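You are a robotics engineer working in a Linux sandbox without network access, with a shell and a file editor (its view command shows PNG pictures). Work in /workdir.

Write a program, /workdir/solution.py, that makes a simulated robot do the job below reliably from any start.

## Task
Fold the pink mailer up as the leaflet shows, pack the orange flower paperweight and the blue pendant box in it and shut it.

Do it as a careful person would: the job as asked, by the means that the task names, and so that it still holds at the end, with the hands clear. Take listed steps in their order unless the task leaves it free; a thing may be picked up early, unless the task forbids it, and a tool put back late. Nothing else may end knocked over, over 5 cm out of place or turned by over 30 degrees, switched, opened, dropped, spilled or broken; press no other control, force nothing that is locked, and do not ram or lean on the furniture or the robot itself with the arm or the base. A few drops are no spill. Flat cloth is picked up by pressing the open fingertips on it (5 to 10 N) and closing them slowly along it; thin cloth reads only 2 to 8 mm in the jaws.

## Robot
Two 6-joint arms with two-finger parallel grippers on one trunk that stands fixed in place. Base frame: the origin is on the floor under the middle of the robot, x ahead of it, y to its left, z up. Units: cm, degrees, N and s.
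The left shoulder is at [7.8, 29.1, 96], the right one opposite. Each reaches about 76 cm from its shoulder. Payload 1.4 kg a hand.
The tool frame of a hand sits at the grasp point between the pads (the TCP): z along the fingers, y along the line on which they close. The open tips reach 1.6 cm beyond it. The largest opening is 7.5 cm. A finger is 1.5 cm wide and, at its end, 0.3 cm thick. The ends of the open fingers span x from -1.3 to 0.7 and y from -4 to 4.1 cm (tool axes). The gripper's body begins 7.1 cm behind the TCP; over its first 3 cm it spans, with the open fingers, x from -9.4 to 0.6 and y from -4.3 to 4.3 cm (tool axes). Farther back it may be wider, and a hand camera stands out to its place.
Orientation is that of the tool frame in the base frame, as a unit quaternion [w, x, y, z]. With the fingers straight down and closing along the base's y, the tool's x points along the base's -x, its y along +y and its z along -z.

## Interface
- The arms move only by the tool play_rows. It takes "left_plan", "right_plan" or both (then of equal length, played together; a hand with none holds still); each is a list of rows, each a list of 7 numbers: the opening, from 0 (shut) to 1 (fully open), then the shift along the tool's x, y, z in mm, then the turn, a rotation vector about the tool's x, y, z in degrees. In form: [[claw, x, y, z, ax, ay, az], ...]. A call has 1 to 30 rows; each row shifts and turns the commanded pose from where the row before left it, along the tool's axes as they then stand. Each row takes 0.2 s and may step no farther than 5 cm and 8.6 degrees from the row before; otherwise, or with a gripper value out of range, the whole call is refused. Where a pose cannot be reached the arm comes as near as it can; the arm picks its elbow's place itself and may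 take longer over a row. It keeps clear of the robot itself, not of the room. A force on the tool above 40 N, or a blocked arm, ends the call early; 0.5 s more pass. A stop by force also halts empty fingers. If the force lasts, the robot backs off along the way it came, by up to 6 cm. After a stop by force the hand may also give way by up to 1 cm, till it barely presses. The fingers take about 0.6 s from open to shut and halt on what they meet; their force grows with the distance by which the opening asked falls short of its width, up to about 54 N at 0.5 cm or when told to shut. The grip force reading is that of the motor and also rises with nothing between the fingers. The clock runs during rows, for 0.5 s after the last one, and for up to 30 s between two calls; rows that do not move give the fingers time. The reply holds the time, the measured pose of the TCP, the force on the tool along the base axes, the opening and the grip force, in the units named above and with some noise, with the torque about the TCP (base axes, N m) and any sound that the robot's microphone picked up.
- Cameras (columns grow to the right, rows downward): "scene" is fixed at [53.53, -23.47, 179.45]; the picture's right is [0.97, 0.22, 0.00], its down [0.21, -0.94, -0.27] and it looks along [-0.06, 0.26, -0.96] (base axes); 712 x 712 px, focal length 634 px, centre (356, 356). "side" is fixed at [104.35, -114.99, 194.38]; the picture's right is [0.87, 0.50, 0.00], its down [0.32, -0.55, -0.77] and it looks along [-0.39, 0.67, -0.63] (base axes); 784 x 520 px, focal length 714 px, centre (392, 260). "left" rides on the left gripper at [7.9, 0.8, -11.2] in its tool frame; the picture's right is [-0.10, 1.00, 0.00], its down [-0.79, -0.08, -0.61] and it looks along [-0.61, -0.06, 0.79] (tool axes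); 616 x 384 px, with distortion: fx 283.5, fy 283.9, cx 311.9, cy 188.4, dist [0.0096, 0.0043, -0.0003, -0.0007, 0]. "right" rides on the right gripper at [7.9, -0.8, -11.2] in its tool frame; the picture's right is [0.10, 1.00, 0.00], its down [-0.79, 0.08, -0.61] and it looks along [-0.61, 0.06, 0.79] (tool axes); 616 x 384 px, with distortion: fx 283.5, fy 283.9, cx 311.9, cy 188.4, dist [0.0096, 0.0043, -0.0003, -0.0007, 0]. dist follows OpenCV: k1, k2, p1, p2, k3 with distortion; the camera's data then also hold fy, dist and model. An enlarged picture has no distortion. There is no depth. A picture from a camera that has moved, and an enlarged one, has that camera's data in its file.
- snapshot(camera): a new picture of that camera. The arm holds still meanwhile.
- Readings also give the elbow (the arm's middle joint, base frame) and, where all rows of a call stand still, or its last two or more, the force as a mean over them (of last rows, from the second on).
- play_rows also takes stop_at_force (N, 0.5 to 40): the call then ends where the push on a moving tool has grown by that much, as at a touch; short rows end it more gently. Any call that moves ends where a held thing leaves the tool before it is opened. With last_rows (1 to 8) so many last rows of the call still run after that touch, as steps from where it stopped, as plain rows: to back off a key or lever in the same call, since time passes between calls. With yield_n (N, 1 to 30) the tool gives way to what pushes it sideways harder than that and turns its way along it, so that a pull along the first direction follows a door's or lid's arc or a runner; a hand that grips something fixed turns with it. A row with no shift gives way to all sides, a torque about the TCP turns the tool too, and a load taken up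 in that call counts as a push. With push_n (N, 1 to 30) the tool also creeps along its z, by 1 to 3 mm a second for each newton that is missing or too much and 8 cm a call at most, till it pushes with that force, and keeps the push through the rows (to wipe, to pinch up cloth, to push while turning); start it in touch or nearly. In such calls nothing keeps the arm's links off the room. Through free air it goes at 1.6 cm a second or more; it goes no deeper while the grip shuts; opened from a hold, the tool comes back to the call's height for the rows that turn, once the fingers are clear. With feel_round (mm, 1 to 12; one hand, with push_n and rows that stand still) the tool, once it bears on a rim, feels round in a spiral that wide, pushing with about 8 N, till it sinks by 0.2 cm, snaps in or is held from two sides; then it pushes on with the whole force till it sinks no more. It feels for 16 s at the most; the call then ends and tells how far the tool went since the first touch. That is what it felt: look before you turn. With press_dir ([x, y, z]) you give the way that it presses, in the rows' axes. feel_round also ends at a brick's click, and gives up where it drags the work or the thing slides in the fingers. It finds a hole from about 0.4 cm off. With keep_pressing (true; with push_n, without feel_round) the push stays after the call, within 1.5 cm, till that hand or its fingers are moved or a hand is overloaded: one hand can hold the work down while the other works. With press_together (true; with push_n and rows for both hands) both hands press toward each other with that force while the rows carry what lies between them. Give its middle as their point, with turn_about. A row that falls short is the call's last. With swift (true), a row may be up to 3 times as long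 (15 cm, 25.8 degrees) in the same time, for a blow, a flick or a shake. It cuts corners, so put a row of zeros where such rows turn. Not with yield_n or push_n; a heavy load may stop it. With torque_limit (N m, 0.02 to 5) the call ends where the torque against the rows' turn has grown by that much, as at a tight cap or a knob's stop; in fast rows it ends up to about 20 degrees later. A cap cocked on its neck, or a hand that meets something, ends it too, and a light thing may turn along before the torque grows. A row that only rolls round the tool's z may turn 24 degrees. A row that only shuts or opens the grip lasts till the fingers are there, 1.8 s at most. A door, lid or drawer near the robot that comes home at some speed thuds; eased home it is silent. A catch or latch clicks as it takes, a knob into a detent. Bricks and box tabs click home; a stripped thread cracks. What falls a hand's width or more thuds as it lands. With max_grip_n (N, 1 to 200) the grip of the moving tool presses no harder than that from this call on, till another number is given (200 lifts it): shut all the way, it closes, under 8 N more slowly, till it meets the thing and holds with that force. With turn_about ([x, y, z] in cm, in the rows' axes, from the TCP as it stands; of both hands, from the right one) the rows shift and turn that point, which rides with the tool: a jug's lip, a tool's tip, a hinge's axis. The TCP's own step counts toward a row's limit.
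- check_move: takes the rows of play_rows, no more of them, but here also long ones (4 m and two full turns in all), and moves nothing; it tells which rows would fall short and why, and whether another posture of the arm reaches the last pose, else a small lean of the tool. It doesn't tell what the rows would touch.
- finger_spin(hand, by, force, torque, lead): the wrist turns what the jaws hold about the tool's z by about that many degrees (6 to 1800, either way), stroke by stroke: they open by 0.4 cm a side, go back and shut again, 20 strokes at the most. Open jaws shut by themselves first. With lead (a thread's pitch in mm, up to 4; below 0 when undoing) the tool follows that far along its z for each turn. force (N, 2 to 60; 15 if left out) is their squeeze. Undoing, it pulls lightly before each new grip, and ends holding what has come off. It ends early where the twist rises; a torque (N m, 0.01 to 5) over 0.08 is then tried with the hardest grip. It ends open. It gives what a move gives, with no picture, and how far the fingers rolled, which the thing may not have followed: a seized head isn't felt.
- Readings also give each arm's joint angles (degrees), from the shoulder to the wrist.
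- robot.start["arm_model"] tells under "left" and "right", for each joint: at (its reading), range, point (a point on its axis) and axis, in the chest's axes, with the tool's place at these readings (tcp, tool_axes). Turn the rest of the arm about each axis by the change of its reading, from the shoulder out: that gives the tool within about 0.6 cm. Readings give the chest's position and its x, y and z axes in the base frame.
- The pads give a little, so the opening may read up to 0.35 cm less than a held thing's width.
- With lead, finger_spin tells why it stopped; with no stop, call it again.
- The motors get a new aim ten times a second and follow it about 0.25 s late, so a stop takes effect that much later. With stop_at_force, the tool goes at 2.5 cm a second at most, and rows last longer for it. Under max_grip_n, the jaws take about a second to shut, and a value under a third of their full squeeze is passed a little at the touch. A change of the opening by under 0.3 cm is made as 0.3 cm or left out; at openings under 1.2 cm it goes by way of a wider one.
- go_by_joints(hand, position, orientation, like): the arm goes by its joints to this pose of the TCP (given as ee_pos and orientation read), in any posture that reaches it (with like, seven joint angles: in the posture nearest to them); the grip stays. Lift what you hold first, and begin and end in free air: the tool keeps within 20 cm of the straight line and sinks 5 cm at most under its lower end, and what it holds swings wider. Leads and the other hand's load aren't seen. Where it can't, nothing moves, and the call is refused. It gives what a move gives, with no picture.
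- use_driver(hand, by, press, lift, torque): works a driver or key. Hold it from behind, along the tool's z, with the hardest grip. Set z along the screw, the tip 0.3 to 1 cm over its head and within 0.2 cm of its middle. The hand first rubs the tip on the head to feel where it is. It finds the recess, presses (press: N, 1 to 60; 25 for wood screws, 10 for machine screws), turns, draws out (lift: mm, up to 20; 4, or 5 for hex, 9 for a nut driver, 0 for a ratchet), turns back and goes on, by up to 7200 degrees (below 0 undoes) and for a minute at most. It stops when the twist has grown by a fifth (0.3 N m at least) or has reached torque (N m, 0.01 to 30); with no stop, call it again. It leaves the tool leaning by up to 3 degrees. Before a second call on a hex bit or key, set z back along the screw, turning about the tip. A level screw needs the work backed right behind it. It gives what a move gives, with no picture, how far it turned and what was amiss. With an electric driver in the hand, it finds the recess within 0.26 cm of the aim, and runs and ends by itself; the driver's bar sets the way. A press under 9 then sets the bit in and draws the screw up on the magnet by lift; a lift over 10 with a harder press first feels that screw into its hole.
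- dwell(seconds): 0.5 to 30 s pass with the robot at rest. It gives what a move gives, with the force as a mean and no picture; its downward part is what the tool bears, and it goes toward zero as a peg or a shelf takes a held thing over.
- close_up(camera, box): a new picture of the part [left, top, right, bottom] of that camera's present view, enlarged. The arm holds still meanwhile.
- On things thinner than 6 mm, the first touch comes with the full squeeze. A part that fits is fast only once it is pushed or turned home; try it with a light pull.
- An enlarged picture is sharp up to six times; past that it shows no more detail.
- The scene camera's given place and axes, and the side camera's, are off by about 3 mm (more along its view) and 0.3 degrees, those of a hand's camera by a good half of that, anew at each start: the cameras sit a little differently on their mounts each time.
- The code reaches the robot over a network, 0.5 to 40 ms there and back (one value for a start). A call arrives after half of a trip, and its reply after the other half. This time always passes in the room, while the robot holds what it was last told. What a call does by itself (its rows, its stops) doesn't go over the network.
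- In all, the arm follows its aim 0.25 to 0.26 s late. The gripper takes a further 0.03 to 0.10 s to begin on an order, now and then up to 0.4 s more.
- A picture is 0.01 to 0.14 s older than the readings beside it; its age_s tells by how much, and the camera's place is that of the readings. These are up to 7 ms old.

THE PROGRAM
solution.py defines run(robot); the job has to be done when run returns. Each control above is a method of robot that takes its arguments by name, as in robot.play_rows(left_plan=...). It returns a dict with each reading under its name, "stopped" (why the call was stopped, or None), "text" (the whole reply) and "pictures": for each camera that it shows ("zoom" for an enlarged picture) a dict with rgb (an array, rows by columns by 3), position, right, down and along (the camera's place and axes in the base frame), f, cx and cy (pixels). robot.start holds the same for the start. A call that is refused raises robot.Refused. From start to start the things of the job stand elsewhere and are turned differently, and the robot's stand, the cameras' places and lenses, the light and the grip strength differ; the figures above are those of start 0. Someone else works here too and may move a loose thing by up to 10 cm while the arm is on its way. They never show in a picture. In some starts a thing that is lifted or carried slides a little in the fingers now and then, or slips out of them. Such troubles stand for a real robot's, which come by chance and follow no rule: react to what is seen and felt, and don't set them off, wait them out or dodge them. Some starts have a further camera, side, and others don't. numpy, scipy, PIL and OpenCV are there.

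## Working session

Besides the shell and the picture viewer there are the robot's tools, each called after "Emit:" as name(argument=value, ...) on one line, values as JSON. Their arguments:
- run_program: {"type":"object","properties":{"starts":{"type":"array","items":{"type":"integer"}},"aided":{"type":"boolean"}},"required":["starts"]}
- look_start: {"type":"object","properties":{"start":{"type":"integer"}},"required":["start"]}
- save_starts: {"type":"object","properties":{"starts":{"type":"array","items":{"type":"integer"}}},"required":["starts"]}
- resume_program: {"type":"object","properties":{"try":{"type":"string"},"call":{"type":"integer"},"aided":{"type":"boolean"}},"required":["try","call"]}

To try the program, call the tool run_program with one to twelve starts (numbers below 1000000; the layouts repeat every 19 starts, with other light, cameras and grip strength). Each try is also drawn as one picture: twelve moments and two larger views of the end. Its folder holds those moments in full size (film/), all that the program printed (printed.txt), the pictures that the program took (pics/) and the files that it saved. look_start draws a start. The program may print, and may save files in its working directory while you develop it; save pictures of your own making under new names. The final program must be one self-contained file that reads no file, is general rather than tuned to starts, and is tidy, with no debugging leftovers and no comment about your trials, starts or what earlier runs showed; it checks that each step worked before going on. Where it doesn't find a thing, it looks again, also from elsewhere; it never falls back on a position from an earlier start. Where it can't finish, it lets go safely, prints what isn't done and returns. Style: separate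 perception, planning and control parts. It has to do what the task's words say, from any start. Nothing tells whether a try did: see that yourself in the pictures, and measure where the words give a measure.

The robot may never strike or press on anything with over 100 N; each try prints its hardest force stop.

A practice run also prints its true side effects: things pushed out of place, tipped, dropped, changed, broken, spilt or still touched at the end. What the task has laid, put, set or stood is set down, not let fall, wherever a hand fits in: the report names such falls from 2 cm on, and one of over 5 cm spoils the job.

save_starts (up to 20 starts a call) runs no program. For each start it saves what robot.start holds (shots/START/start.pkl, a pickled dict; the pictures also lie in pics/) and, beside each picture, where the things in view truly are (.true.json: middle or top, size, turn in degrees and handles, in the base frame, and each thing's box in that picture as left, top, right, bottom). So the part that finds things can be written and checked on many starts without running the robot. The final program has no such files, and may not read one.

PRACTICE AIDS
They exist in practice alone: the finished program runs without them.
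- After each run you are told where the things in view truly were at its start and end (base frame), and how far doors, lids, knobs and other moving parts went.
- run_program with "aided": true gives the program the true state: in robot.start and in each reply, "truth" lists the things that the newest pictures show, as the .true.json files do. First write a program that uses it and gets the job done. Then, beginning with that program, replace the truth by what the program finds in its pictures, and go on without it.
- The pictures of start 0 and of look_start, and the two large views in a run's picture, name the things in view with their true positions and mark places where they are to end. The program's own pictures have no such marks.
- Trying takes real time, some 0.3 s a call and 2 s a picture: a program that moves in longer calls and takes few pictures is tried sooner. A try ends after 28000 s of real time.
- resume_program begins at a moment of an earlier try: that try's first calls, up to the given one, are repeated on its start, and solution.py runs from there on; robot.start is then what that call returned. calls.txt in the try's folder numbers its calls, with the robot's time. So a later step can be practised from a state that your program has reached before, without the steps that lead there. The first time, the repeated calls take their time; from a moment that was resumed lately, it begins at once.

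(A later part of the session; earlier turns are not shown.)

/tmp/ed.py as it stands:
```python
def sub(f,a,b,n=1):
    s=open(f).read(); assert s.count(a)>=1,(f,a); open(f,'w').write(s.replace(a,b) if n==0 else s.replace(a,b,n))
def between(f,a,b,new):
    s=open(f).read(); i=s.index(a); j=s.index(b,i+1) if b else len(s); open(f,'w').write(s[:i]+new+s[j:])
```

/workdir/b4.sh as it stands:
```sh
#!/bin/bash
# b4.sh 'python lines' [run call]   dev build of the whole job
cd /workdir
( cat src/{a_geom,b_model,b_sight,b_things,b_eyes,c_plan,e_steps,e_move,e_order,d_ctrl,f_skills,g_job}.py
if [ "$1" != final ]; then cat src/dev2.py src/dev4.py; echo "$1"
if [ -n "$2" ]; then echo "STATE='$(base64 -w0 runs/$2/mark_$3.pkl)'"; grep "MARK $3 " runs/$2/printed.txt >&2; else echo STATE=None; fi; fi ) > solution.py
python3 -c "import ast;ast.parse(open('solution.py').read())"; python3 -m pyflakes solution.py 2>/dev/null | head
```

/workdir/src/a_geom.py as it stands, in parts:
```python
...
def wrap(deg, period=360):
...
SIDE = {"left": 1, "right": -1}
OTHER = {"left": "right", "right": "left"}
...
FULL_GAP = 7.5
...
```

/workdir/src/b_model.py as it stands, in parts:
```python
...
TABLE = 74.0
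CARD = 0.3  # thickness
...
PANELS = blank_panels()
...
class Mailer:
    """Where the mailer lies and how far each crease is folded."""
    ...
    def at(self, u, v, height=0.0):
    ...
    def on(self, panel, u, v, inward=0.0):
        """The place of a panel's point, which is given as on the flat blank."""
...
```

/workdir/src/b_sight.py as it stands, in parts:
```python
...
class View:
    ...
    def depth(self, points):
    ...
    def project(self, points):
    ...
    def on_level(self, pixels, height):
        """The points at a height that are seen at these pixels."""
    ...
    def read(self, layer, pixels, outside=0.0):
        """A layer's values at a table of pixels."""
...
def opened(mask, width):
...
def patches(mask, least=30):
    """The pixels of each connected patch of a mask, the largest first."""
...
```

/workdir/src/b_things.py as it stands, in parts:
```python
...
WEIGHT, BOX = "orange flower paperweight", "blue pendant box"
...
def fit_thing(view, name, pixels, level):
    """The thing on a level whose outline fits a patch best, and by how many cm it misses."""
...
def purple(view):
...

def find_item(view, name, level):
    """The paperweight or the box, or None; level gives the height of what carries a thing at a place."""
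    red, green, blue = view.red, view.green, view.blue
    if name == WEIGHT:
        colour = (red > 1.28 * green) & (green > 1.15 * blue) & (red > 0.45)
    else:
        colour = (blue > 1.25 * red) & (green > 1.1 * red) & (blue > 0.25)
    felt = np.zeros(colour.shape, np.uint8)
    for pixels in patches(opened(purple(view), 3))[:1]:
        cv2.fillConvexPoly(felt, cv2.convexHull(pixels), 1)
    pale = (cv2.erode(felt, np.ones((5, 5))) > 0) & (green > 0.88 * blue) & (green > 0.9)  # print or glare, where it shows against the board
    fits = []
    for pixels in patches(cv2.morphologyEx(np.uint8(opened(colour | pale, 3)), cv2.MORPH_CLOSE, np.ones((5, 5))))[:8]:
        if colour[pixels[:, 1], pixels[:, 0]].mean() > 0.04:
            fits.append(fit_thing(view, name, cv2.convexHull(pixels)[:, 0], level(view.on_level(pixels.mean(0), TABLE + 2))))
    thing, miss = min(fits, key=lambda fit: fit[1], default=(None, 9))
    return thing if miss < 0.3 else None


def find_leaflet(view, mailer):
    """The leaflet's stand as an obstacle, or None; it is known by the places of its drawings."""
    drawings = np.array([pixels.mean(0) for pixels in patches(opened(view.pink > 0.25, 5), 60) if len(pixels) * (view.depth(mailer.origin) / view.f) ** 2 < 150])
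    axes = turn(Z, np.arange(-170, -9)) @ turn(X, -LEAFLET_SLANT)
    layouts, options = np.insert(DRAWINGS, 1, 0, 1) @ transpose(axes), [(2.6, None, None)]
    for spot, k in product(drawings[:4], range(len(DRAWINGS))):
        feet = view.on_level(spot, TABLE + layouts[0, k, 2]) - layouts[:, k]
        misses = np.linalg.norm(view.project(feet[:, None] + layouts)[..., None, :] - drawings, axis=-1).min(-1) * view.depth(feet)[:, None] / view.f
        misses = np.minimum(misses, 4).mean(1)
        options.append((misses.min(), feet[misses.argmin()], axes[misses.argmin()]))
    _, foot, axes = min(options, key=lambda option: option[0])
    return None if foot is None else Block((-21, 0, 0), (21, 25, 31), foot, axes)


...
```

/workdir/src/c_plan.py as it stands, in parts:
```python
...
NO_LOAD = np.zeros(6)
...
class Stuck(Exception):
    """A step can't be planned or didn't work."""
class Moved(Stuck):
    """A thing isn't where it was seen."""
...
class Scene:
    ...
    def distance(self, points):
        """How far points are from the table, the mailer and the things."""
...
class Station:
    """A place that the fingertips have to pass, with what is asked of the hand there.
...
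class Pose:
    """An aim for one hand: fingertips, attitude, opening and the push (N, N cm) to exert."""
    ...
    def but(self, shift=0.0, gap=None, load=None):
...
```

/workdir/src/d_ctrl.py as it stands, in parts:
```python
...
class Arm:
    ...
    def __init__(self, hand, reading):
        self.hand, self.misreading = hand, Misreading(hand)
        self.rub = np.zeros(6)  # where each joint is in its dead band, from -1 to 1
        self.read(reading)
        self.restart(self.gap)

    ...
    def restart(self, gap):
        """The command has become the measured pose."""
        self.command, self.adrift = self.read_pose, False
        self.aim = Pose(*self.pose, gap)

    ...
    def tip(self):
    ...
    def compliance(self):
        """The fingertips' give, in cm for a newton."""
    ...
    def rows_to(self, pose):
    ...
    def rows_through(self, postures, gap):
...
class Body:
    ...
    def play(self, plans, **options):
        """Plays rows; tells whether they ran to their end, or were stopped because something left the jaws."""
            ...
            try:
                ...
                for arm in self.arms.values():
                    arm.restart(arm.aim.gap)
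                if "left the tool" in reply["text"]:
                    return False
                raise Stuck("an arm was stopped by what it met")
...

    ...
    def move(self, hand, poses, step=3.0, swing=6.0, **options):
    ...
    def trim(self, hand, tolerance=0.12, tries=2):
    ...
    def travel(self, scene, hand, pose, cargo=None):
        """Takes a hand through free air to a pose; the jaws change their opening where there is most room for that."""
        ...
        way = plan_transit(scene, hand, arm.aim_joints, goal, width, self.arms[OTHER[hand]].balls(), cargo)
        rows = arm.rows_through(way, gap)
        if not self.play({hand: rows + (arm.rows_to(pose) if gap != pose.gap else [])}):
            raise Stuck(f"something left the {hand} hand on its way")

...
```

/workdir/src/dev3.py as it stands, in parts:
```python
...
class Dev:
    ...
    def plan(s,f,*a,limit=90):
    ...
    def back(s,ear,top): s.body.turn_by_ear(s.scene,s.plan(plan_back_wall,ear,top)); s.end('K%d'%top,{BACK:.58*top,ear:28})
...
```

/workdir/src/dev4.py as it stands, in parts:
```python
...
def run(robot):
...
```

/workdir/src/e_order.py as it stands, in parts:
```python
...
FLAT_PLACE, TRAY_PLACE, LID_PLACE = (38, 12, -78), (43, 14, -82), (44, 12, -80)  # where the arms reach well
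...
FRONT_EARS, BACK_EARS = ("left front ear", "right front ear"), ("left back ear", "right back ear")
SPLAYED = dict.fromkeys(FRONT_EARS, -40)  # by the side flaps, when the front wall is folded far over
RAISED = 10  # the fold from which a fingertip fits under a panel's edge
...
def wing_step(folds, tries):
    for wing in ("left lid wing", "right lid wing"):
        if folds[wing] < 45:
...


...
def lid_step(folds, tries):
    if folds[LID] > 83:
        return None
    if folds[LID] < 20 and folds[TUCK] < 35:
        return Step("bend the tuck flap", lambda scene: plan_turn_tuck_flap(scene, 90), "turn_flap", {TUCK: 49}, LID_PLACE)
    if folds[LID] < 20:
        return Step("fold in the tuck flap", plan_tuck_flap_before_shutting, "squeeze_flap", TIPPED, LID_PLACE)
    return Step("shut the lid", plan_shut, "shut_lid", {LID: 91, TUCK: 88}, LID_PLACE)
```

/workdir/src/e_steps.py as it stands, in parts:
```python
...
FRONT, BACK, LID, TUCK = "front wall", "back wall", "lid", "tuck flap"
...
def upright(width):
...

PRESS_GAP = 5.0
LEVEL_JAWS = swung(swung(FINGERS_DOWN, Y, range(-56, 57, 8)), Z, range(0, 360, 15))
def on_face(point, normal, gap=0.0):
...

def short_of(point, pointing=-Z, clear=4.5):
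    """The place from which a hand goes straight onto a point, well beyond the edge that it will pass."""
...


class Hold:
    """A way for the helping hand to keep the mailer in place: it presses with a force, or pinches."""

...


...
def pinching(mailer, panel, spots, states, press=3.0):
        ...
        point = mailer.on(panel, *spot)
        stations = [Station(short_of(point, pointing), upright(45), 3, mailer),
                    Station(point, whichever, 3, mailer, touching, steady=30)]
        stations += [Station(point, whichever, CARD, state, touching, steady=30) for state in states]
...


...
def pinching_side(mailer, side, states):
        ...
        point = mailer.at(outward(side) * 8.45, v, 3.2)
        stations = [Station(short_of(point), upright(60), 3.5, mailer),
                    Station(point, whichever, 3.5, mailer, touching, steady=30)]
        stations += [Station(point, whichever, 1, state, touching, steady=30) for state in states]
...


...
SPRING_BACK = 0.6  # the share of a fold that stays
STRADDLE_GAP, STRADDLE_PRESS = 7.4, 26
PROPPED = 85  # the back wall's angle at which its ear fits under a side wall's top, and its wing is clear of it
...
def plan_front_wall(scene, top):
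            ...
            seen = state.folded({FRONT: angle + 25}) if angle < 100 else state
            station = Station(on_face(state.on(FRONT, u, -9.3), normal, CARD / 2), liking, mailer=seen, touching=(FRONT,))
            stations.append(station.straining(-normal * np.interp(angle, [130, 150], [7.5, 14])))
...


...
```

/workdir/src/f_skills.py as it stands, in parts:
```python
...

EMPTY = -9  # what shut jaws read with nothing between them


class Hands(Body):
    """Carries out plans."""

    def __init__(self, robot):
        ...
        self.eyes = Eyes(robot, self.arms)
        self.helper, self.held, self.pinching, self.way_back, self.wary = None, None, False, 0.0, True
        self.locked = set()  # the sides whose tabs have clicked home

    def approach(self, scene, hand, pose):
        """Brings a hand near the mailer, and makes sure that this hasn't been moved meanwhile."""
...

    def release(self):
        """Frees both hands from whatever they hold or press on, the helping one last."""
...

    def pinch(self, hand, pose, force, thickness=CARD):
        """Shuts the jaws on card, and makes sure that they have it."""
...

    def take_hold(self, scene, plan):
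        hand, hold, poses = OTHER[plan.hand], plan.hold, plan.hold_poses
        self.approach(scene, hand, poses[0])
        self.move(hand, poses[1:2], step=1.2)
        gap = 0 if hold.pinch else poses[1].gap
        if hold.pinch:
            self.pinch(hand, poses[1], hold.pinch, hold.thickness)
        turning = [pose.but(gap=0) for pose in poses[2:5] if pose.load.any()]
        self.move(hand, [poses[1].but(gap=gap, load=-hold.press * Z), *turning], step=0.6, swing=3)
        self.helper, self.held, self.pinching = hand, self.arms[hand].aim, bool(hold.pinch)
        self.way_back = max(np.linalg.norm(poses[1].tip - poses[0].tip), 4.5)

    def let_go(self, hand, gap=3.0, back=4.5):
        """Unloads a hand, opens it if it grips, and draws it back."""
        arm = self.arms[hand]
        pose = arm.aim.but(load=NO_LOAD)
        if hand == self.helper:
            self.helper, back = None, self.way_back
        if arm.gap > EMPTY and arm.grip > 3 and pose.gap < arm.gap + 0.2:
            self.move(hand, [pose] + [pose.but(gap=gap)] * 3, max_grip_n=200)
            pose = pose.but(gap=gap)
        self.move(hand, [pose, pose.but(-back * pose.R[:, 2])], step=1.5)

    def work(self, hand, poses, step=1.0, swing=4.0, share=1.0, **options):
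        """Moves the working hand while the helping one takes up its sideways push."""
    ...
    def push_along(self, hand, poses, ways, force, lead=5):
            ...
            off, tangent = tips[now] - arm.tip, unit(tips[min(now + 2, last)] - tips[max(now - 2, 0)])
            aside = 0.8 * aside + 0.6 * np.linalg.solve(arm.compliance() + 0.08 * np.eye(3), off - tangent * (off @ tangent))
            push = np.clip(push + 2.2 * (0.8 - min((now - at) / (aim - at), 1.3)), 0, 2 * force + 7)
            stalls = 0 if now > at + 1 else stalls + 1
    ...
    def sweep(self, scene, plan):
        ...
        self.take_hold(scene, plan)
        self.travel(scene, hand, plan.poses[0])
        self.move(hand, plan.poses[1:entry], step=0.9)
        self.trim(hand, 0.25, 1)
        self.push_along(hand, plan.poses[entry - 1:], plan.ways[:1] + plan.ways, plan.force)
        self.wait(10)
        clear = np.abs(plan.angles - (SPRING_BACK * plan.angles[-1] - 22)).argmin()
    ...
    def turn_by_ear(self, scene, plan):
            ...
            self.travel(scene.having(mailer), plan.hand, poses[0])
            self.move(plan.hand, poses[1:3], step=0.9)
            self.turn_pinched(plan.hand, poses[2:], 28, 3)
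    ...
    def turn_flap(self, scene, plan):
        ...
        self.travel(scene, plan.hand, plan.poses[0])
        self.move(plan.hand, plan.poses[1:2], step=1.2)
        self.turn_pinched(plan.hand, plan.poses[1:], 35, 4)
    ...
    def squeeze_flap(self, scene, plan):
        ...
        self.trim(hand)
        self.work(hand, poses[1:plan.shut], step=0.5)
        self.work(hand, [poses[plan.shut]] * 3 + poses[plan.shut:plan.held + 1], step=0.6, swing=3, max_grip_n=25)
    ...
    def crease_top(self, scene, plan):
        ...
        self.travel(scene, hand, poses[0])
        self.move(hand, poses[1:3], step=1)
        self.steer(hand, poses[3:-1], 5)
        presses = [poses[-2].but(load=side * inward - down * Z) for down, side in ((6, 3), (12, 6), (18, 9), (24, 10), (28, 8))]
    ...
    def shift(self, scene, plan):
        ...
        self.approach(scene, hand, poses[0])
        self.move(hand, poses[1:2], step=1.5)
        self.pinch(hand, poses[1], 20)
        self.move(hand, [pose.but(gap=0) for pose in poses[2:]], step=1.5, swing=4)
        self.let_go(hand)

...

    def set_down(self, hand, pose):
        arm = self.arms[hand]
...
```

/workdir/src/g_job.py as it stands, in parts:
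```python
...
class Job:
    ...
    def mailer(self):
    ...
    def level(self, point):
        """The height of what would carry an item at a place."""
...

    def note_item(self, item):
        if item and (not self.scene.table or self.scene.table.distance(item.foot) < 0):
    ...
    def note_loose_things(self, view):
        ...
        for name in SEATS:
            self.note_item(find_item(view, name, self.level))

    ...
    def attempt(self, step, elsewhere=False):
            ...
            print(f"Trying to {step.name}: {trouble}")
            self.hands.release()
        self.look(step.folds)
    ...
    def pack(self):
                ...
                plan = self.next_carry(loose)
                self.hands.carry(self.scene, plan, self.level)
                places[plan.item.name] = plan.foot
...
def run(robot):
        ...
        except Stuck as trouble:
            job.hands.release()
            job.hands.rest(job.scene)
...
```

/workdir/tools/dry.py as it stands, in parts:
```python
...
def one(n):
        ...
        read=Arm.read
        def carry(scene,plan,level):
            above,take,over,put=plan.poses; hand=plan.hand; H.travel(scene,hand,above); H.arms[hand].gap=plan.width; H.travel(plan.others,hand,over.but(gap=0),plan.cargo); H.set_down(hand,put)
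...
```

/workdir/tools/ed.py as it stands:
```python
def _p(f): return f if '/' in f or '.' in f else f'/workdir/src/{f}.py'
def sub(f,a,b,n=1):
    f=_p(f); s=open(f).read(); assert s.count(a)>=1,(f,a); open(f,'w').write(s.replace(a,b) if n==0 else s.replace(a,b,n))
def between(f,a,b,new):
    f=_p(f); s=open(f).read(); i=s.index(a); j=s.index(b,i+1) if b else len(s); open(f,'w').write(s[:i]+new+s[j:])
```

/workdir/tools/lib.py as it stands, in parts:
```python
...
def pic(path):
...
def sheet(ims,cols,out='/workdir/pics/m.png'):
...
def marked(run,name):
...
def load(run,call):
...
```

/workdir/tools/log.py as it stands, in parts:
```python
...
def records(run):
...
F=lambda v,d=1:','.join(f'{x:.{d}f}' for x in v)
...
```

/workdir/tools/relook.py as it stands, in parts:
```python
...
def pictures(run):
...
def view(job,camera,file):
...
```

View /workdir/pics/m.png

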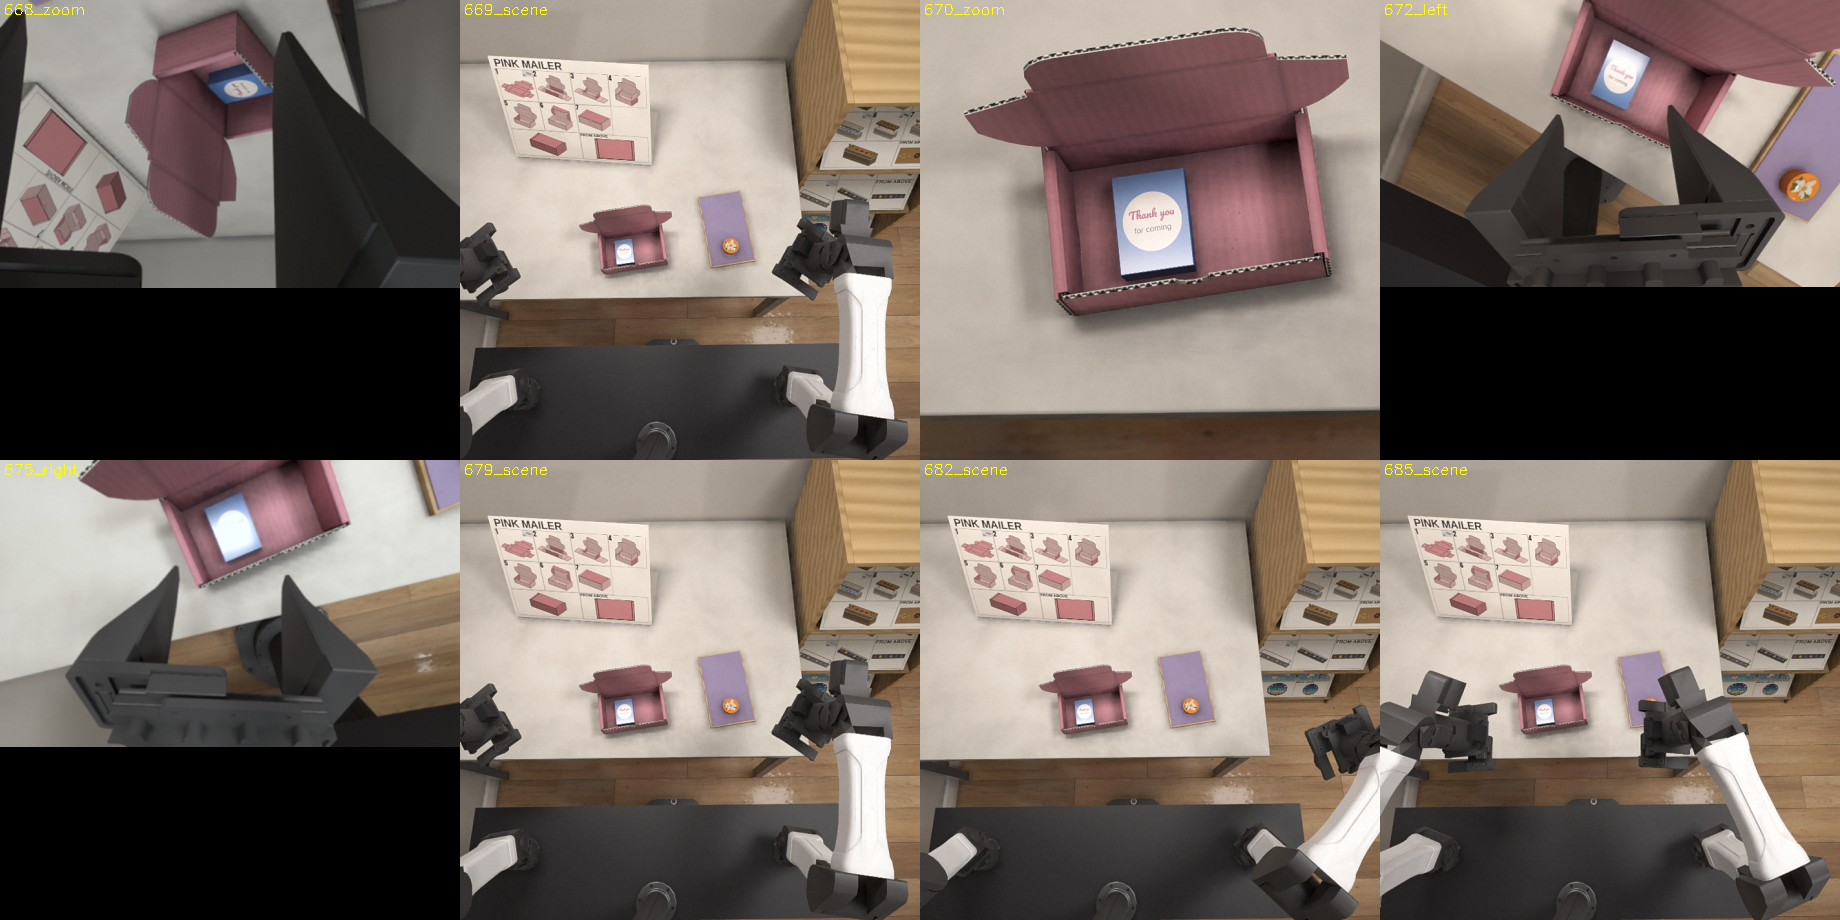

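```bash
cd /workdir && ./py <<'EOF'
from lib import *
from log import *
import re
for run in('086_start9','086_start7','086_start3','086_start2'):
    R=[r for r in records(run) if r['chain'][:1]==['lift_edge'] and 'travel' not in r['chain']]
    P=open(f'runs/{run}/printed.txt').read(); groups=[]
    for r in R:
        if not groups or r['n']-groups[-1][-1]['n']>3: groups.append([])
        groups[-1].append(r)
    for g in groups:
        h=[h for h in SIDE if h+'_plan' in g[0]['kw']][0]; k=[i for i,r in enumerate(g) if r['kw'].get('max_grip_n')==20]
        step=[m for m in re.finditer(r'STEP raise the edge of the (.*) call (\d+)',P) if int(m[2])<=g[0]['n']][-1]; panel=step[1]
        t=[m for m in re.finditer(r'TRUE \[.*?\] (.*?)\| err.*\nMARK (\d+)',P) if int(m[2])>g[-1]['n']][0][1]; S=''.join(w[0].upper() for w in panel.split()); res=re.search(r'\b'+S+r'=(\d+)',t)
        if not k: print(run[4:],g[0]['n'],S,'no close'); continue
        k=k[0]; m=Mailer(g[0]['place'][:2],g[0]['place'][2]); out=m.axes@PANELS[panel][2]; A=np.array([out,np.cross(out,Z),Z])
        a=[r['arms'][h] for r in g[k-1:k+2]]; tilt=lambda x:np.degrees(np.arcsin(x['R'][2,1]*np.sign(x['R'][:,1]@out)))
        print(run[9:],g[0]['n'],h[0],S,'->',res and res[1],'lean %.0f'%np.degrees(np.arcsin(a[0]['R'][:,2]@A[1])),' | '.join(f"lag {F(A@(x['aim']-x['tip']))} t{tilt(x):.1f} g{x['gap']:.1f}/{x['grip']:.0f}" for x in a))
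EOF
```

```text
9 82 l FW -> 18 lean -23 lag -0.7,-0.5,0.7 t-0.6 g7.4/0 | lag -0.8,-0.5,0.7 t-0.8 g6.2/16 | lag -0.7,-0.4,1.2 t40.8 g4.9/17
9 131 l LBE -> 14 lean 5 lag -0.1,0.4,0.5 t-1.8 g7.5/0 | lag -0.0,0.4,0.5 t-2.1 g6.4/17 | lag -0.3,0.2,1.1 t35.5 g4.8/5
9 186 l LIW -> 23 lean -0 lag -0.3,0.1,0.2 t-2.3 g7.5/0 | lag 0.1,0.1,0.3 t-3.5 g6.5/16 | lag 0.1,-0.2,1.1 t39.8 g4.7/6
9 214 l RIW -> 19 lean -23 lag 0.4,-0.2,0.9 t-3.0 g7.5/0 | lag 0.5,-0.3,0.9 t-3.1 g6.6/16 | lag 0.8,-1.0,1.8 t37.0 g4.7/16
7 120 l FW -> None lean -16 lag -0.6,-0.7,0.7 t-2.3 g7.4/0 | lag 0.1,-0.3,0.0 t-3.7 g7.1/5
7 134 l FW -> 18 lean -23 lag -0.8,-0.5,0.6 t-0.6 g7.5/0 | lag -0.8,-0.5,0.6 t-0.8 g5.5/17 | lag -0.4,-0.4,1.1 t41.1 g4.9/16
7 183 l LBE -> 18 lean 4 lag -0.3,1.0,0.9 t-1.6 g7.5/0 | lag -0.2,1.0,0.9 t-2.0 g6.1/16 | lag -0.6,0.7,1.1 t37.3 g4.4/16
7 238 l LIW -> 22 lean -1 lag -0.4,0.4,0.4 t-1.5 g7.5/0 | lag -0.5,0.5,0.5 t-1.8 g6.0/16 | lag -0.4,0.1,1.0 t41.3 g4.9/6
7 254 r RIW -> 18 lean -28 lag -0.1,-1.2,1.4 t-2.3 g7.5/0 | lag -0.4,-1.3,1.6 t-2.5 g5.6/16 | lag -0.8,-0.9,1.7 t40.5 g4.7/16
3 88 l FW -> None lean -11 lag -0.6,-0.6,0.4 t-1.5 g7.5/0 | lag -0.8,-0.7,0.4 t-1.3 g6.2/19 | lag 1.7,-0.0,2.5 t35.2 g0.0/39
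3 104 l FW -> 9 lean -11 lag -0.5,-0.6,0.4 t-1.7 g7.5/0 | lag -0.6,-0.7,0.4 t-1.7 g6.3/18 | lag 1.0,-0.2,2.0 t36.9 g1.5/0
3 130 l FW -> 27 lean -17 lag -0.7,-0.6,0.5 t-1.6 g7.5/0 | lag -0.5,-0.6,0.5 t-2.2 g6.3/17 | lag -0.2,-0.2,0.9 t39.8 g4.8/20
3 177 l LBE -> 14 lean 11 lag -0.1,0.4,0.3 t-1.9 g7.5/0 | lag -0.5,0.5,0.4 t-2.0 g5.8/16 | lag -0.8,0.1,1.0 t36.0 g4.3/20
3 232 l LIW -> None lean 0 lag -0.2,0.0,0.2 t-2.0 g7.5/0 | lag -0.3,0.0,0.2 t-2.1 g6.5/19 | lag 1.1,-0.4,2.2 t36.9 g1.0/0
3 248 l LIW -> None lean 0 lag -0.2,-0.0,0.1 t-1.9 g7.5/0 | lag -0.1,-0.0,0.1 t-2.2 g6.5/19 | lag 1.3,-0.4,2.2 t36.7 g0.9/0
3 276 l LIW -> 20 lean -0 lag -0.1,0.2,0.1 t-2.1 g7.5/0 | lag -0.1,0.2,0.2 t-2.3 g6.5/16 | lag -0.1,-0.1,0.9 t39.6 g4.6/19
3 292 l RIW -> 20 lean -24 lag 0.0,-0.0,0.9 t-2.6 g7.5/0 | lag 0.2,-0.0,0.9 t-3.1 g6.1/17 | lag 0.6,-0.9,1.5 t37.9 g4.5/16
2 87 l FW -> 13 lean -0 lag 0.0,-0.1,0.2 t-2.4 g7.5/0 | lag 0.1,-0.1,0.3 t-2.6 g6.4/16 | lag 0.1,0.1,1.3 t39.0 g4.0/0
2 157 l LBE -> 15 lean -16 lag 0.2,-0.7,0.1 t-2.0 g7.4/0 | lag -0.5,-0.5,0.2 t-1.9 g5.8/16 | lag -0.8,-0.7,1.0 t36.5 g4.3/16
```

```bash
cd /workdir && python3 tools/log.py 086_start2 106 114 r | cut -c1-130; echo; python3 tools/log.py 086_start7 668 678 | cut -c1-200; python3 tools/log.py 086_start7 687 693 | cut -c1-200
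```

```text
106 sweep |R 2.7,-10.2,0.3 lag -0.0,0.8,0.4 ld 0,0,0 f 3,7,-3 g 0.00/44
107 sweep>trim |R 2.7,-10.2,0.3 lag 0.0,0.8,0.5 ld 0,0,0 f 2,11,-5 g 0.00/43
108 push_along>work |R 2.7,-9.5,2.1 lag -0.0,0.6,-0.2 ld -0,2,4 f 1,8,2 g 0.00/44
109 push_along>work |R 2.7,-8.4,3.4 lag -0.0,0.2,-0.5 ld -0,4,2 f 2,10,-1 g 0.00/44
110 push_along>work |R 2.7,-6.8,4.2 lag 0.0,-0.3,-0.4 ld -0,5,-0 f 3,12,-2 g 0.00/44
111 push_along>work |R 2.6,-6.3,3.4 lag 0.1,0.9,0.8 ld -0,4,-1 f 4,12,-2 g 0.00/44
112 push_along>work |R 2.6,-6.3,3.4 lag 0.1,0.9,0.8 ld -0,4,1 f 1,8,3 g 0.00/44
113 push_along>work |R 2.7,-5.9,3.6 lag 0.0,0.4,0.6 ld 0,5,2 f 2,8,6 g 0.00/44
114 push_along>work |R 2.9,-4.0,5.2 lag -0.2,-0.9,-1.0 ld 0,5,3 f 4,10,-0 g 0.00/44

668 turn_flap>take_hold |L -6.3,-6.1,2.0 lag 0.8,1.0,1.2 ld 0,0,0 f 1,-0,-2 g 2.98/0
669 take_hold>pinch |L -6.1,-5.8,1.9 lag 0.6,0.7,1.3 ld 0,0,0 f 1,2,-4 g 0.26/27
670 turn_flap>take_hold |L -6.1,-5.8,1.9 lag 0.6,0.7,1.3 ld 0,0,-3 f 2,1,-6 g 0.26/27
671 turn_flap>travel
672 turn_flap |R 4.4,5.0,18.2 lag 0.1,0.2,-0.5 ld 0,0,0 f -1,6,-4 g 3.48/0
673 turn_pinched>pinch |R 4.4,5.2,17.8 lag 0.1,0.0,-0.0 ld 0,0,0 f -4,7,-4 g 0.23/32
674 turn_pinched>work |L -6.2,-5.4,1.9 lag 0.7,0.4,1.3 ld 0,0,-3 f -1,1,-8 g 0.24/26 |R 4.5,2.7,15.4 lag -0.0,0.1,0.0 ld 0,0,0 f -4,4,-5 g 0.23/33 the left forearm leant on something, up to 8 N
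675 turn_pinched>wait
676 turn_pinched>work |L -6.1,-5.3,2.0 lag 0.6,0.3,1.2 ld 0,0,-3 f 0,2,-4 g 0.24/26 |R 4.6,3.3,16.7 lag -0.1,0.1,0.1 ld 0,0,0 f -1,2,-0 g 0.24/32 the left forearm leant on something, up to 12 N
677 turn_pinched>let_go |R 4.5,3.3,16.8 lag -0.0,0.1,0.1 ld 0,0,0 f -1,1,4 g 3.54/0 the left forearm leant on something, up to 13 N
678 turn_pinched>let_go |R 9.0,3.4,16.3 lag -0.0,-0.0,0.5 ld 0,0,0 f 0,-6,4 g 3.54/0
688 squeeze_flap>trim |L 0.4,5.7,19.5 lag -0.4,-0.2,0.9 ld 0,0,0 f 1,3,2 g 5.46/0
689 squeeze_flap>trim |L 0.3,5.4,19.6 lag -0.3,0.2,0.9 ld 0,0,0 f -6,-9,-2 g 5.46/0
690 squeeze_flap>work |L -0.8,3.6,11.5 lag 0.8,0.1,1.0 ld 0,0,-3 f -3,-7,-6 g 4.21/52
691 squeeze_flap>work |L -0.8,1.0,9.9 lag 0.8,-2.8,-2.6 ld 0,0,-3 f -0,-1,0 g 3.25/4 stopped in row 11 (left hand): the held thing left the tool; the commanded pose is now the measured one
692 squeeze_flap>wait
693 squeeze_flap>work |L -0.0,-3.9,13.7 lag 0.0,0.0,-0.1 ld 0,0,0 f -1,-1,4 g 6.53/0
```

```bash
cd /workdir && ./py <<'EOF'
from ed import *
# --- control
sub('d_ctrl','''        self.command, self.adrift = self.read_pose, False
        self.aim = Pose(*self.pose, gap)''','''        self.command, self.aim = self.read_pose, Pose(*self.pose, gap)''')
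sub('d_ctrl','''        self.read(reading)
        self.restart(self.gap)''','''        self.adrift = False  # whether its command is known only roughly
        self.read(reading)
        self.restart(self.gap)''')
sub('d_ctrl','''                    arm.restart(arm.aim.gap)
''','''                    arm.restart(arm.aim.gap)
                    arm.adrift = True
''')
sub('d_ctrl','''        rows = arm.rows_through(way, gap)
        if not self.play({hand: rows + (arm.rows_to(pose) if gap != pose.gap else [])}):''','''        if not self.play({hand: arm.rows_through(way, gap) + arm.rows_to(pose) + arm.rows_to(pose)}):''')
sub('f_skills','EMPTY = -9 ','EMPTY = 0.1 ')
sub('f_skills','''        self.helper, self.held, self.pinching, self.way_back, self.wary = None, None, False, 0.0, True
''','''        self.helper, self.held, self.pinching, self.way_back = None, None, False, BACK_OFF
        self.wary = True  # whether to give up a step for which the thing doesn't seem to be in its place
''')
sub('f_skills','''

class Hands(Body):''','''BACK_OFF = -4.5 * Z  # in the hand's axes


class Hands(Body):''')
between('f_skills','    def release(self):','    def pinch(','''    def release(self, scene):
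        """Frees both hands from whatever they hold or press on, the helping one last."""
        for hand in sorted(SIDE, key=lambda hand: hand == self.helper):
            arm = self.arms[hand]
            if scene.distance(arm.tip) < 5:
                with suppress(Stuck):
                    self.let_go(hand, min(max(arm.gap + 1.5, 3), FULL_GAP))
        self.helper = None

    def enter(self, hand, poses, step=1.0):
        """Leads a hand exactly through poses at which it should meet nothing yet."""
        arm = self.arms[hand]
        self.trim(hand, 0.3, 1)
        self.move(hand, [*poses, poses[-1]], step)
        if np.linalg.norm(arm.tip - arm.aim.tip) > 1.8:
            raise Stuck(f"the {hand} hand met something on its way in")
        self.trim(hand, 0.3, 1)

''')
between('f_skills','    def take_hold(','    def work(','''    def take_hold(self, scene, plan):
        hand, hold, poses = OTHER[plan.hand], plan.hold, plan.hold_poses
        self.approach(scene, hand, poses[0])
        self.helper, self.way_back = hand, (poses[0].tip - poses[1].tip) @ poses[1].R
        self.enter(hand, poses[1:2], 1.2)
        gap = 0 if hold.pinch else poses[1].gap
        if hold.pinch:
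            self.pinch(hand, poses[1], hold.pinch, hold.thickness)
        turning = [pose.but(gap=0) for pose in poses[2:5] if pose.load.any()]
        self.move(hand, [poses[1].but(gap=gap, load=-hold.press * Z), *turning], step=0.6, swing=3)
        self.held, self.pinching = self.arms[hand].aim, bool(hold.pinch)

    def let_go(self, hand, gap=PINCH_GAP, way=BACK_OFF):
        """Unloads a hand, opens it if it is shut on something, and draws it back."""
        arm = self.arms[hand]
        pose = arm.aim.but(load=NO_LOAD)
        if hand == self.helper:
            self.helper, way = None, self.way_back
        if arm.gap > EMPTY and pose.gap < arm.gap - 0.1:
            self.move(hand, [pose] + [pose.but(gap=gap)] * 3, max_grip_n=200)
            pose = pose.but(gap=gap)
        self.move(hand, [pose, pose.but(pose.R @ way)], step=1.5)

''')
sub('f_skills','''            aside = 0.8 * aside + 0.6 * np.linalg.solve(arm.compliance() + 0.08 * np.eye(3), off - tangent * (off @ tangent))
''','''            aside = 0.7 * aside + 0.5 * np.linalg.solve(arm.compliance() + 0.08 * np.eye(3), off - tangent * (off @ tangent))
            aside /= max(np.linalg.norm(aside) / 2.5, 1)
''')
sub('f_skills','''        self.travel(scene, hand, plan.poses[0])
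        self.move(hand, plan.poses[1:entry], step=0.9)
        self.trim(hand, 0.25, 1)
''','''        self.travel(scene, hand, plan.poses[0])
        self.trim(hand, 0.3, 1)
        self.move(hand, plan.poses[1:entry], step=0.9)
        self.trim(hand, 0.25, 1)
''')
sub('f_skills','self.move(plan.hand, poses[1:3], step=0.9)','self.enter(plan.hand, poses[1:3], 0.9)')
sub('f_skills','self.move(plan.hand, plan.poses[1:2], step=1.2)','self.enter(plan.hand, plan.poses[1:2], 1.2)')
sub('f_skills','self.work(hand, poses[1:plan.shut], step=0.5)','self.work(hand, poses[1:plan.shut], step=0.5, max_grip_n=20)')
sub('f_skills','''        self.move(hand, poses[1:3], step=1)
        self.steer''','''        self.trim(hand, 0.3, 1)
        self.move(hand, poses[1:3], step=1)
        self.steer''')
sub('f_skills','''        self.move(hand, poses[1:2], step=1.5)
        self.pinch(hand, poses[1], 20)
        self.move(hand, [pose.but(gap=0) for pose in poses[2:]], step=1.5, swing=4)
        self.let_go(hand)''','''        self.enter(hand, poses[1:2], 1.5)
        self.pinch(hand, poses[1], 20)
        self.move(hand, [pose.but(gap=0) for pose in poses[2:]], step=1.5, swing=4)
        self.let_go(hand, way=(poses[0].tip - poses[1].tip) @ poses[1].R)''')
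between('f_skills','    def carry(','    def set_down','''    def take_item(self, scene, plan, spot):
        """Grips an item, after looking on the way down whether it is still in its place; gives the hand's pose."""
        hand, item, arm = plan.hand, plan.item, self.arms[plan.hand]
        above, take = plan.poses[:2]
        self.travel(scene, hand, above)
        for lower in (take.but(2.8 * Z), None):
            seen = spot(self.eyes.view(hand), item.name) or spot(self.eyes.view("scene"), item.name)
            off = np.inf if seen is None else np.linalg.norm(seen.foot - item.foot)
            if self.wary and (seen or lower) and (off > 1.5 or item.name == BOX and abs(wrap(seen.yaw - item.yaw, 180)) > 12):
                raise Moved(f"the {item.name} isn't where it was")
            if off < 1.5:
                take = plan.poses[1].but(take.R[:, 1] * ((seen.foot - item.foot) @ take.R[:, 1]))
            self.move(hand, [take.but(2.8 * Z) if lower else take] * 2, step=1.5 if lower else 0.8)
            self.trim(hand, 0.15 if lower else 0.2, 1 + bool(lower))
        if arm.tip[2] < take.tip[2] + 0.7:
            self.move(hand, [take.but(gap=0)] * 6, max_grip_n=14)
        if arm.aim.gap or abs(arm.gap - plan.width) > 0.9:
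            self.move(hand, [take] * 3 + [above], step=1.5, max_grip_n=200)
            raise Stuck(f"the jaws missed the {item.name}")
        return take

    def carry(self, scene, plan, spot):
        """Takes an item and sets it down: in its new place, or back in the old one if the way there is barred."""
        hand, arm = plan.hand, self.arms[plan.hand]
        above, _, over, put = plan.poses
        take = self.take_item(scene, plan, spot)
        holds = lambda: abs(arm.gap - plan.width) < 0.9
        for high, low in ((over, put), (above, take)):
            with suppress(Stuck):
                self.move(hand, [arm.aim.but(max(above.tip[2] - arm.aim.tip[2], 0) * Z, gap=0)], step=1.5)
                if holds():
                    self.travel(plan.others, hand, high.but(gap=0), plan.cargo)
                    self.trim(hand, 0.2, 1)
                if holds():
                    return self.set_down(hand, low)
        raise Stuck(f"the {plan.item.name} " + ("can't be set down" if holds() else "slipped out"))

''')
# --- planning
between('e_steps','def short_of(','class Hold','')
sub('e_steps','''        stations = [Station(short_of(point, pointing), upright(45), 3, mailer),
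                    Station(point, whichever, 3, mailer, touching, steady=30)]''','''        stations = [Station(point - 4.5 * pointing, upright(30), PINCH_GAP, mailer),
                    Station(point, whichever, PINCH_GAP, mailer, touching, steady=30)]''')
sub('e_steps','''        stations = [Station(short_of(point), upright(60), 3.5, mailer),
                    Station(point, whichever, 3.5, mailer, touching, steady=30)]''','''        stations = [Station(point + 4.5 * Z, upright(40), PINCH_GAP + 0.5, mailer),
                    Station(point, whichever, PINCH_GAP + 0.5, mailer, touching, steady=30)]''')
sub('e_steps','PRESS_GAP = 5.0','PRESS_GAP, PINCH_GAP = 5.0, 3.4')
sub('e_steps','STRADDLE_GAP, STRADDLE_PRESS = 7.4, 26','STRADDLE_GAP, STRADDLE_PRESS = 7.4, 25')
sub('e_steps','''            station = Station(on_face(state.on(FRONT, u, -9.3), normal, CARD / 2), liking, mailer=seen, touching=(FRONT,))''','''            spot = state.on(FRONT, u, -np.interp(angle, [30, 60, 115, 145], [9.3, 8.8, 8.8, 9.2]))
            station = Station(on_face(spot, normal, CARD / 2), liking, mailer=seen, touching=(FRONT,))''')
sub('e_order','''"shut_lid", {LID: 91, TUCK: 88}, LID_PLACE)''','''"shut_lid", {LID: 91, TUCK: 88, **dict.fromkeys(WINGS, 90)}, LID_PLACE)''')
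sub('e_order','''    for wing in ("left lid wing", "right lid wing"):''','''    for wing in WINGS:''')
sub('e_order','''SPLAYED = dict''','''WINGS = ("left lid wing", "right lid wing")
SPLAYED = dict''')
sub('e_order','''    if folds[LID] > 83:
        return None
''','''    if folds[LID] > 83:
        for flap in (TUCK, *WINGS):
            if folds[flap] < 60:
                raise Stuck(f"the {flap} sticks out")
        return None
''')
# --- perception
between('b_things','def find_item(','def find_leaflet','''def find_item(view, name, level, tray):
    """The paperweight or the box, or None; level gives the height of what carries a thing at a place, tray the tray's rim."""
    red, green, blue = view.red, view.green, view.blue
    if name == WEIGHT:
        colours = [(red > 1.28 * green) & (green > 1.15 * blue) & (red > 0.45)]
    else:
        colours = [(blue > (1 + 2.5 * tint) * red) & (green > (1 + tint) * red) & (blue > 0.25) for tint in (0.1, 0.035)]
    width = max(3, 2 * round(0.25 * view.f / (view.eye[2] - TABLE)) + 1)
    backdrop = np.zeros(red.shape, np.uint8)
    for pixels in patches(opened(purple(view), 3))[:1] + [np.int32(view.project(tray))] * bool(view.depth(tray).min() > 2):
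        cv2.fillConvexPoly(backdrop, cv2.convexHull(pixels), 1)
    pale = (cv2.erode(backdrop, np.ones((3, 3))) > 0) & (green > 0.88 * blue) & (green > 0.86 * red) & (green > 0.8)  # print or glare
    fits = []
    for colour in colours:
        for pixels in patches(cv2.morphologyEx(np.uint8(opened(colour, 3) | opened(colour | pale, width)), cv2.MORPH_CLOSE, np.ones((5, 5))))[:8]:
            if colours[0][pixels[:, 1], pixels[:, 0]].mean() > 0.04:
                fits.append(fit_thing(view, name, cv2.convexHull(pixels)[:, 0], level(view.on_level(pixels.mean(0), TABLE + 2))))
    thing, miss = min(fits, key=lambda fit: fit[1], default=(None, 9))
    return thing if miss < 0.3 else None


''')
# --- job
sub('g_job','''    def note_item(self, item):''','''    def spot(self, view, name):
        rim = np.array([self.mailer.at(u, v, 5.3) for u, v in product((-7.7, 7.7), (-4.9, 4.9))])
        return find_item(view, name, self.level, rim)

    def note_item(self, item):''')
sub('g_job','find_item(view, name, self.level))','self.spot(view, name))',0)
sub('g_job','self.hands.carry(self.scene, plan, self.level)','self.hands.carry(self.scene, plan, self.spot)')
sub('g_job','self.hands.release()','self.hands.release(self.scene)',0)
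sub('g_job','job.hands.release()','job.hands.release(job.scene)')
sub('dev4','job.hands.release()','job.hands.release(job.scene)')
EOF
./b4.sh final; grep -n "find_item" src/g_job.py; ./py <<'EOF'
from relook import *
import re
for run in ('086_start3','086_start9','086_start7'):
    P=pictures(run); M=sorted(int(f.split('_')[-1][:-4]) for f in glob.glob(f'runs/{run}/mark_*.pkl'))
    txt=open(f'runs/{run}/printed.txt').read(); st={int(a):int(b) for a,b in re.findall(r'MARK (\d+)  stage (\d+)',txt)}
    ms=[m for m in M if st[m]==6]; lo=max(m for m in M if st[m]==5)
    for c,f in P.items():
        if lo<=c<=ms[-1]+25:
            m=min(M,key=lambda m:abs(m-c)); job=load(run,m); cam=f.split('_')[-1][:-4]
            if cam=='zoom':
                p=pic(f); cam='scene' if p['position'][2]>150 else None
            if not cam: continue
            v=view(job,cam,f); out=[]
            for n in (WEIGHT,BOX):
                t=job.spot(v,n); T=marked(run,m)
                out.append('-' if t is None else '%.1f,%.1f,%.0f'%(*t.foot[:2],t.yaw%180))
            print(run[4:],c,f.split('_')[-1][:-4],*out,end=' | ')
    print()
EOF
```

```text
43:        return find_item(view, name, self.level, rim)
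start3 638 scene - - | start3 635 scene 43.5,-19.2,140 - | start3 632 scene 43.5,-19.2,5 - | start3 628 right - 42.6,10.6,97 | start3 625 left - 42.2,10.4,98 | start3 623 zoom - 42.4,10.6,98 | start3 622 scene 43.5,-19.2,7 - | start3 619 zoom - 42.4,10.6,98 | start3 606 right - 53.9,-17.8,103 | start3 604 zoom 43.4,-19.3,135 53.9,-17.7,104 | start3 603 zoom 43.4,-19.3,131 53.9,-17.7,104 | start3 602 scene 43.5,-19.2,95 54.0,-17.7,104 | 
start9 602 zoom 42.3,16.0,101 - | start9 598 zoom 42.3,16.0,11 41.4,22.8,97 | start9 582 zoom 42.3,15.9,56 41.4,22.8,96 | start9 580 zoom 42.3,15.9,57 41.4,22.7,96 | start9 579 zoom 42.3,15.9,147 41.4,22.7,96 | start9 578 scene 42.2,15.9,142 41.4,22.9,96 | start9 575 zoom 42.3,15.9,147 41.4,22.7,96 | start9 562 left - 42.0,-3.7,92 | start9 560 zoom 42.6,15.6,12 - | start9 559 zoom - 41.9,-3.5,92 | start9 558 scene 42.5,15.6,7 41.8,-3.5,93 | start9 555 zoom 42.6,15.6,101 - | start9 542 right - 61.2,-11.3,129 | start9 540 zoom 42.6,15.6,147 - | start9 539 zoom - 61.2,-11.4,129 | start9 538 scene 42.5,15.6,51 61.1,-11.4,128 | start9 535 zoom 42.6,15.6,11 - | start9 521 right 55.9,-15.1,136 61.5,-11.4,128 | start9 519 zoom 55.9,-15.1,46 61.2,-11.4,129 | start9 518 zoom 55.9,-15.1,46 61.2,-11.4,129 | start9 517 scene 55.9,-15.0,141 61.1,-11.4,129 | start9 514 zoom - - | start9 505 right 52.6,-17.3,88 61.4,-11.5,128 | start9 503 zoom 52.5,-17.2,137 61.2,-11.4,129 | start9 502 zoom 52.5,-17.2,92 61.2,-11.4,129 | start9 501 scene 52.5,-17.2,46 61.1,-11.4,128 | 
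start7 605 zoom - 42.3,11.2,97 | start7 589 zoom - 42.4,11.1,95 | start7 586 left 42.4,4.3,124 42.4,10.5,94 | start7 584 zoom - 42.3,11.1,96 | start7 583 zoom - 42.3,11.1,96 | start7 582 scene - 42.3,11.2,93 | start7 579 zoom - 42.3,11.1,96 | start7 565 right 45.8,-13.6,138 - | start7 563 zoom 45.5,-13.6,38 - | start7 562 zoom - 42.5,11.1,95 | start7 561 scene 45.5,-13.6,43 42.5,11.2,94 | start7 558 zoom - 42.5,11.1,95 | start7 544 right - 53.6,-20.2,54 | start7 542 zoom 45.5,-13.7,178 53.6,-20.3,55 | start7 541 zoom 45.5,-13.6,38 53.6,-20.3,55 | start7 540 scene 45.5,-13.6,38 53.6,-20.3,55 | 
```

```bash
cd /workdir && ./py <<'EOF'
from relook import *
ims=[]
for run,m,c in (('086_start7',582,583),('086_start3',622,622),('086_start9',558,559)):
    P=pictures(run); job=load(run,m); v=view(job,'scene',P[c]); rgb=cv2.imread(P[c])
    import lib
    g=job.spot.__func__.__globals__; ft=g['fit_thing']
    def spy(view,name,pixels,level):
        r=ft(view,name,pixels,level); print(run,name[:6],r[0].foot.round(1),round(r[1],2)); cv2.polylines(rgb,[np.int32(pixels)],True,(0,255,0),1); return r
    g['fit_thing']=spy
    for n in (WEIGHT,BOX): job.spot(v,n)
    g['fit_thing']=ft
    u=v.project(job.mailer.origin).astype(int); k=int(13*v.f/v.depth(job.mailer.origin)); ims.append(cv2.resize(rgb[max(u[1]-k,0):u[1]+k,max(u[0]-k,0):u[0]+k],(500,500)))
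sheet(ims,3)
EOF
```

```text
086_start7 orange [41.3  5.3 74.3] 1.56
086_start7 orange [26.1  6.3 74. ] 1.74
086_start7 orange [41.9  3.9 74.3] 1.86
086_start7 orange [23.8  7.2 74. ] 2.04
086_start7 orange [25.9  7.6 74. ] 2.13
086_start7 orange [26.3  5.1 74. ] 2.11
086_start7 blue p [42.3 11.1 74.3] 0.18
086_start7 blue p [42.3 11.1 74.3] 0.15
086_start3 orange [22.5  8.8 74. ] 3.97
086_start3 orange [ 43.5 -19.2  75.1] 0.19
086_start3 orange [ 73.8 -60.7  74. ] 0.91
086_start3 orange [ 70.6 -73.8  74. ] 0.91
086_start3 blue p [42.6 10.8 74.3] 0.44
086_start3 blue p [ 54.3 -47.4  74. ] 2.56
086_start3 blue p [ 51.9 -46.6  74. ] 3.0
086_start3 blue p [ 55.5 -43.2  74. ] 3.07
086_start3 blue p [42.5 10.7 74.3] 0.39
086_start3 blue p [ 52.2 -44.7  74. ] 1.18
086_start9 orange [42.7 15.5 74.3] 0.45
086_start9 blue p [41.9 -3.5 74. ] 0.09
086_start9 blue p [41.9 -3.5 74. ] 0.05
```

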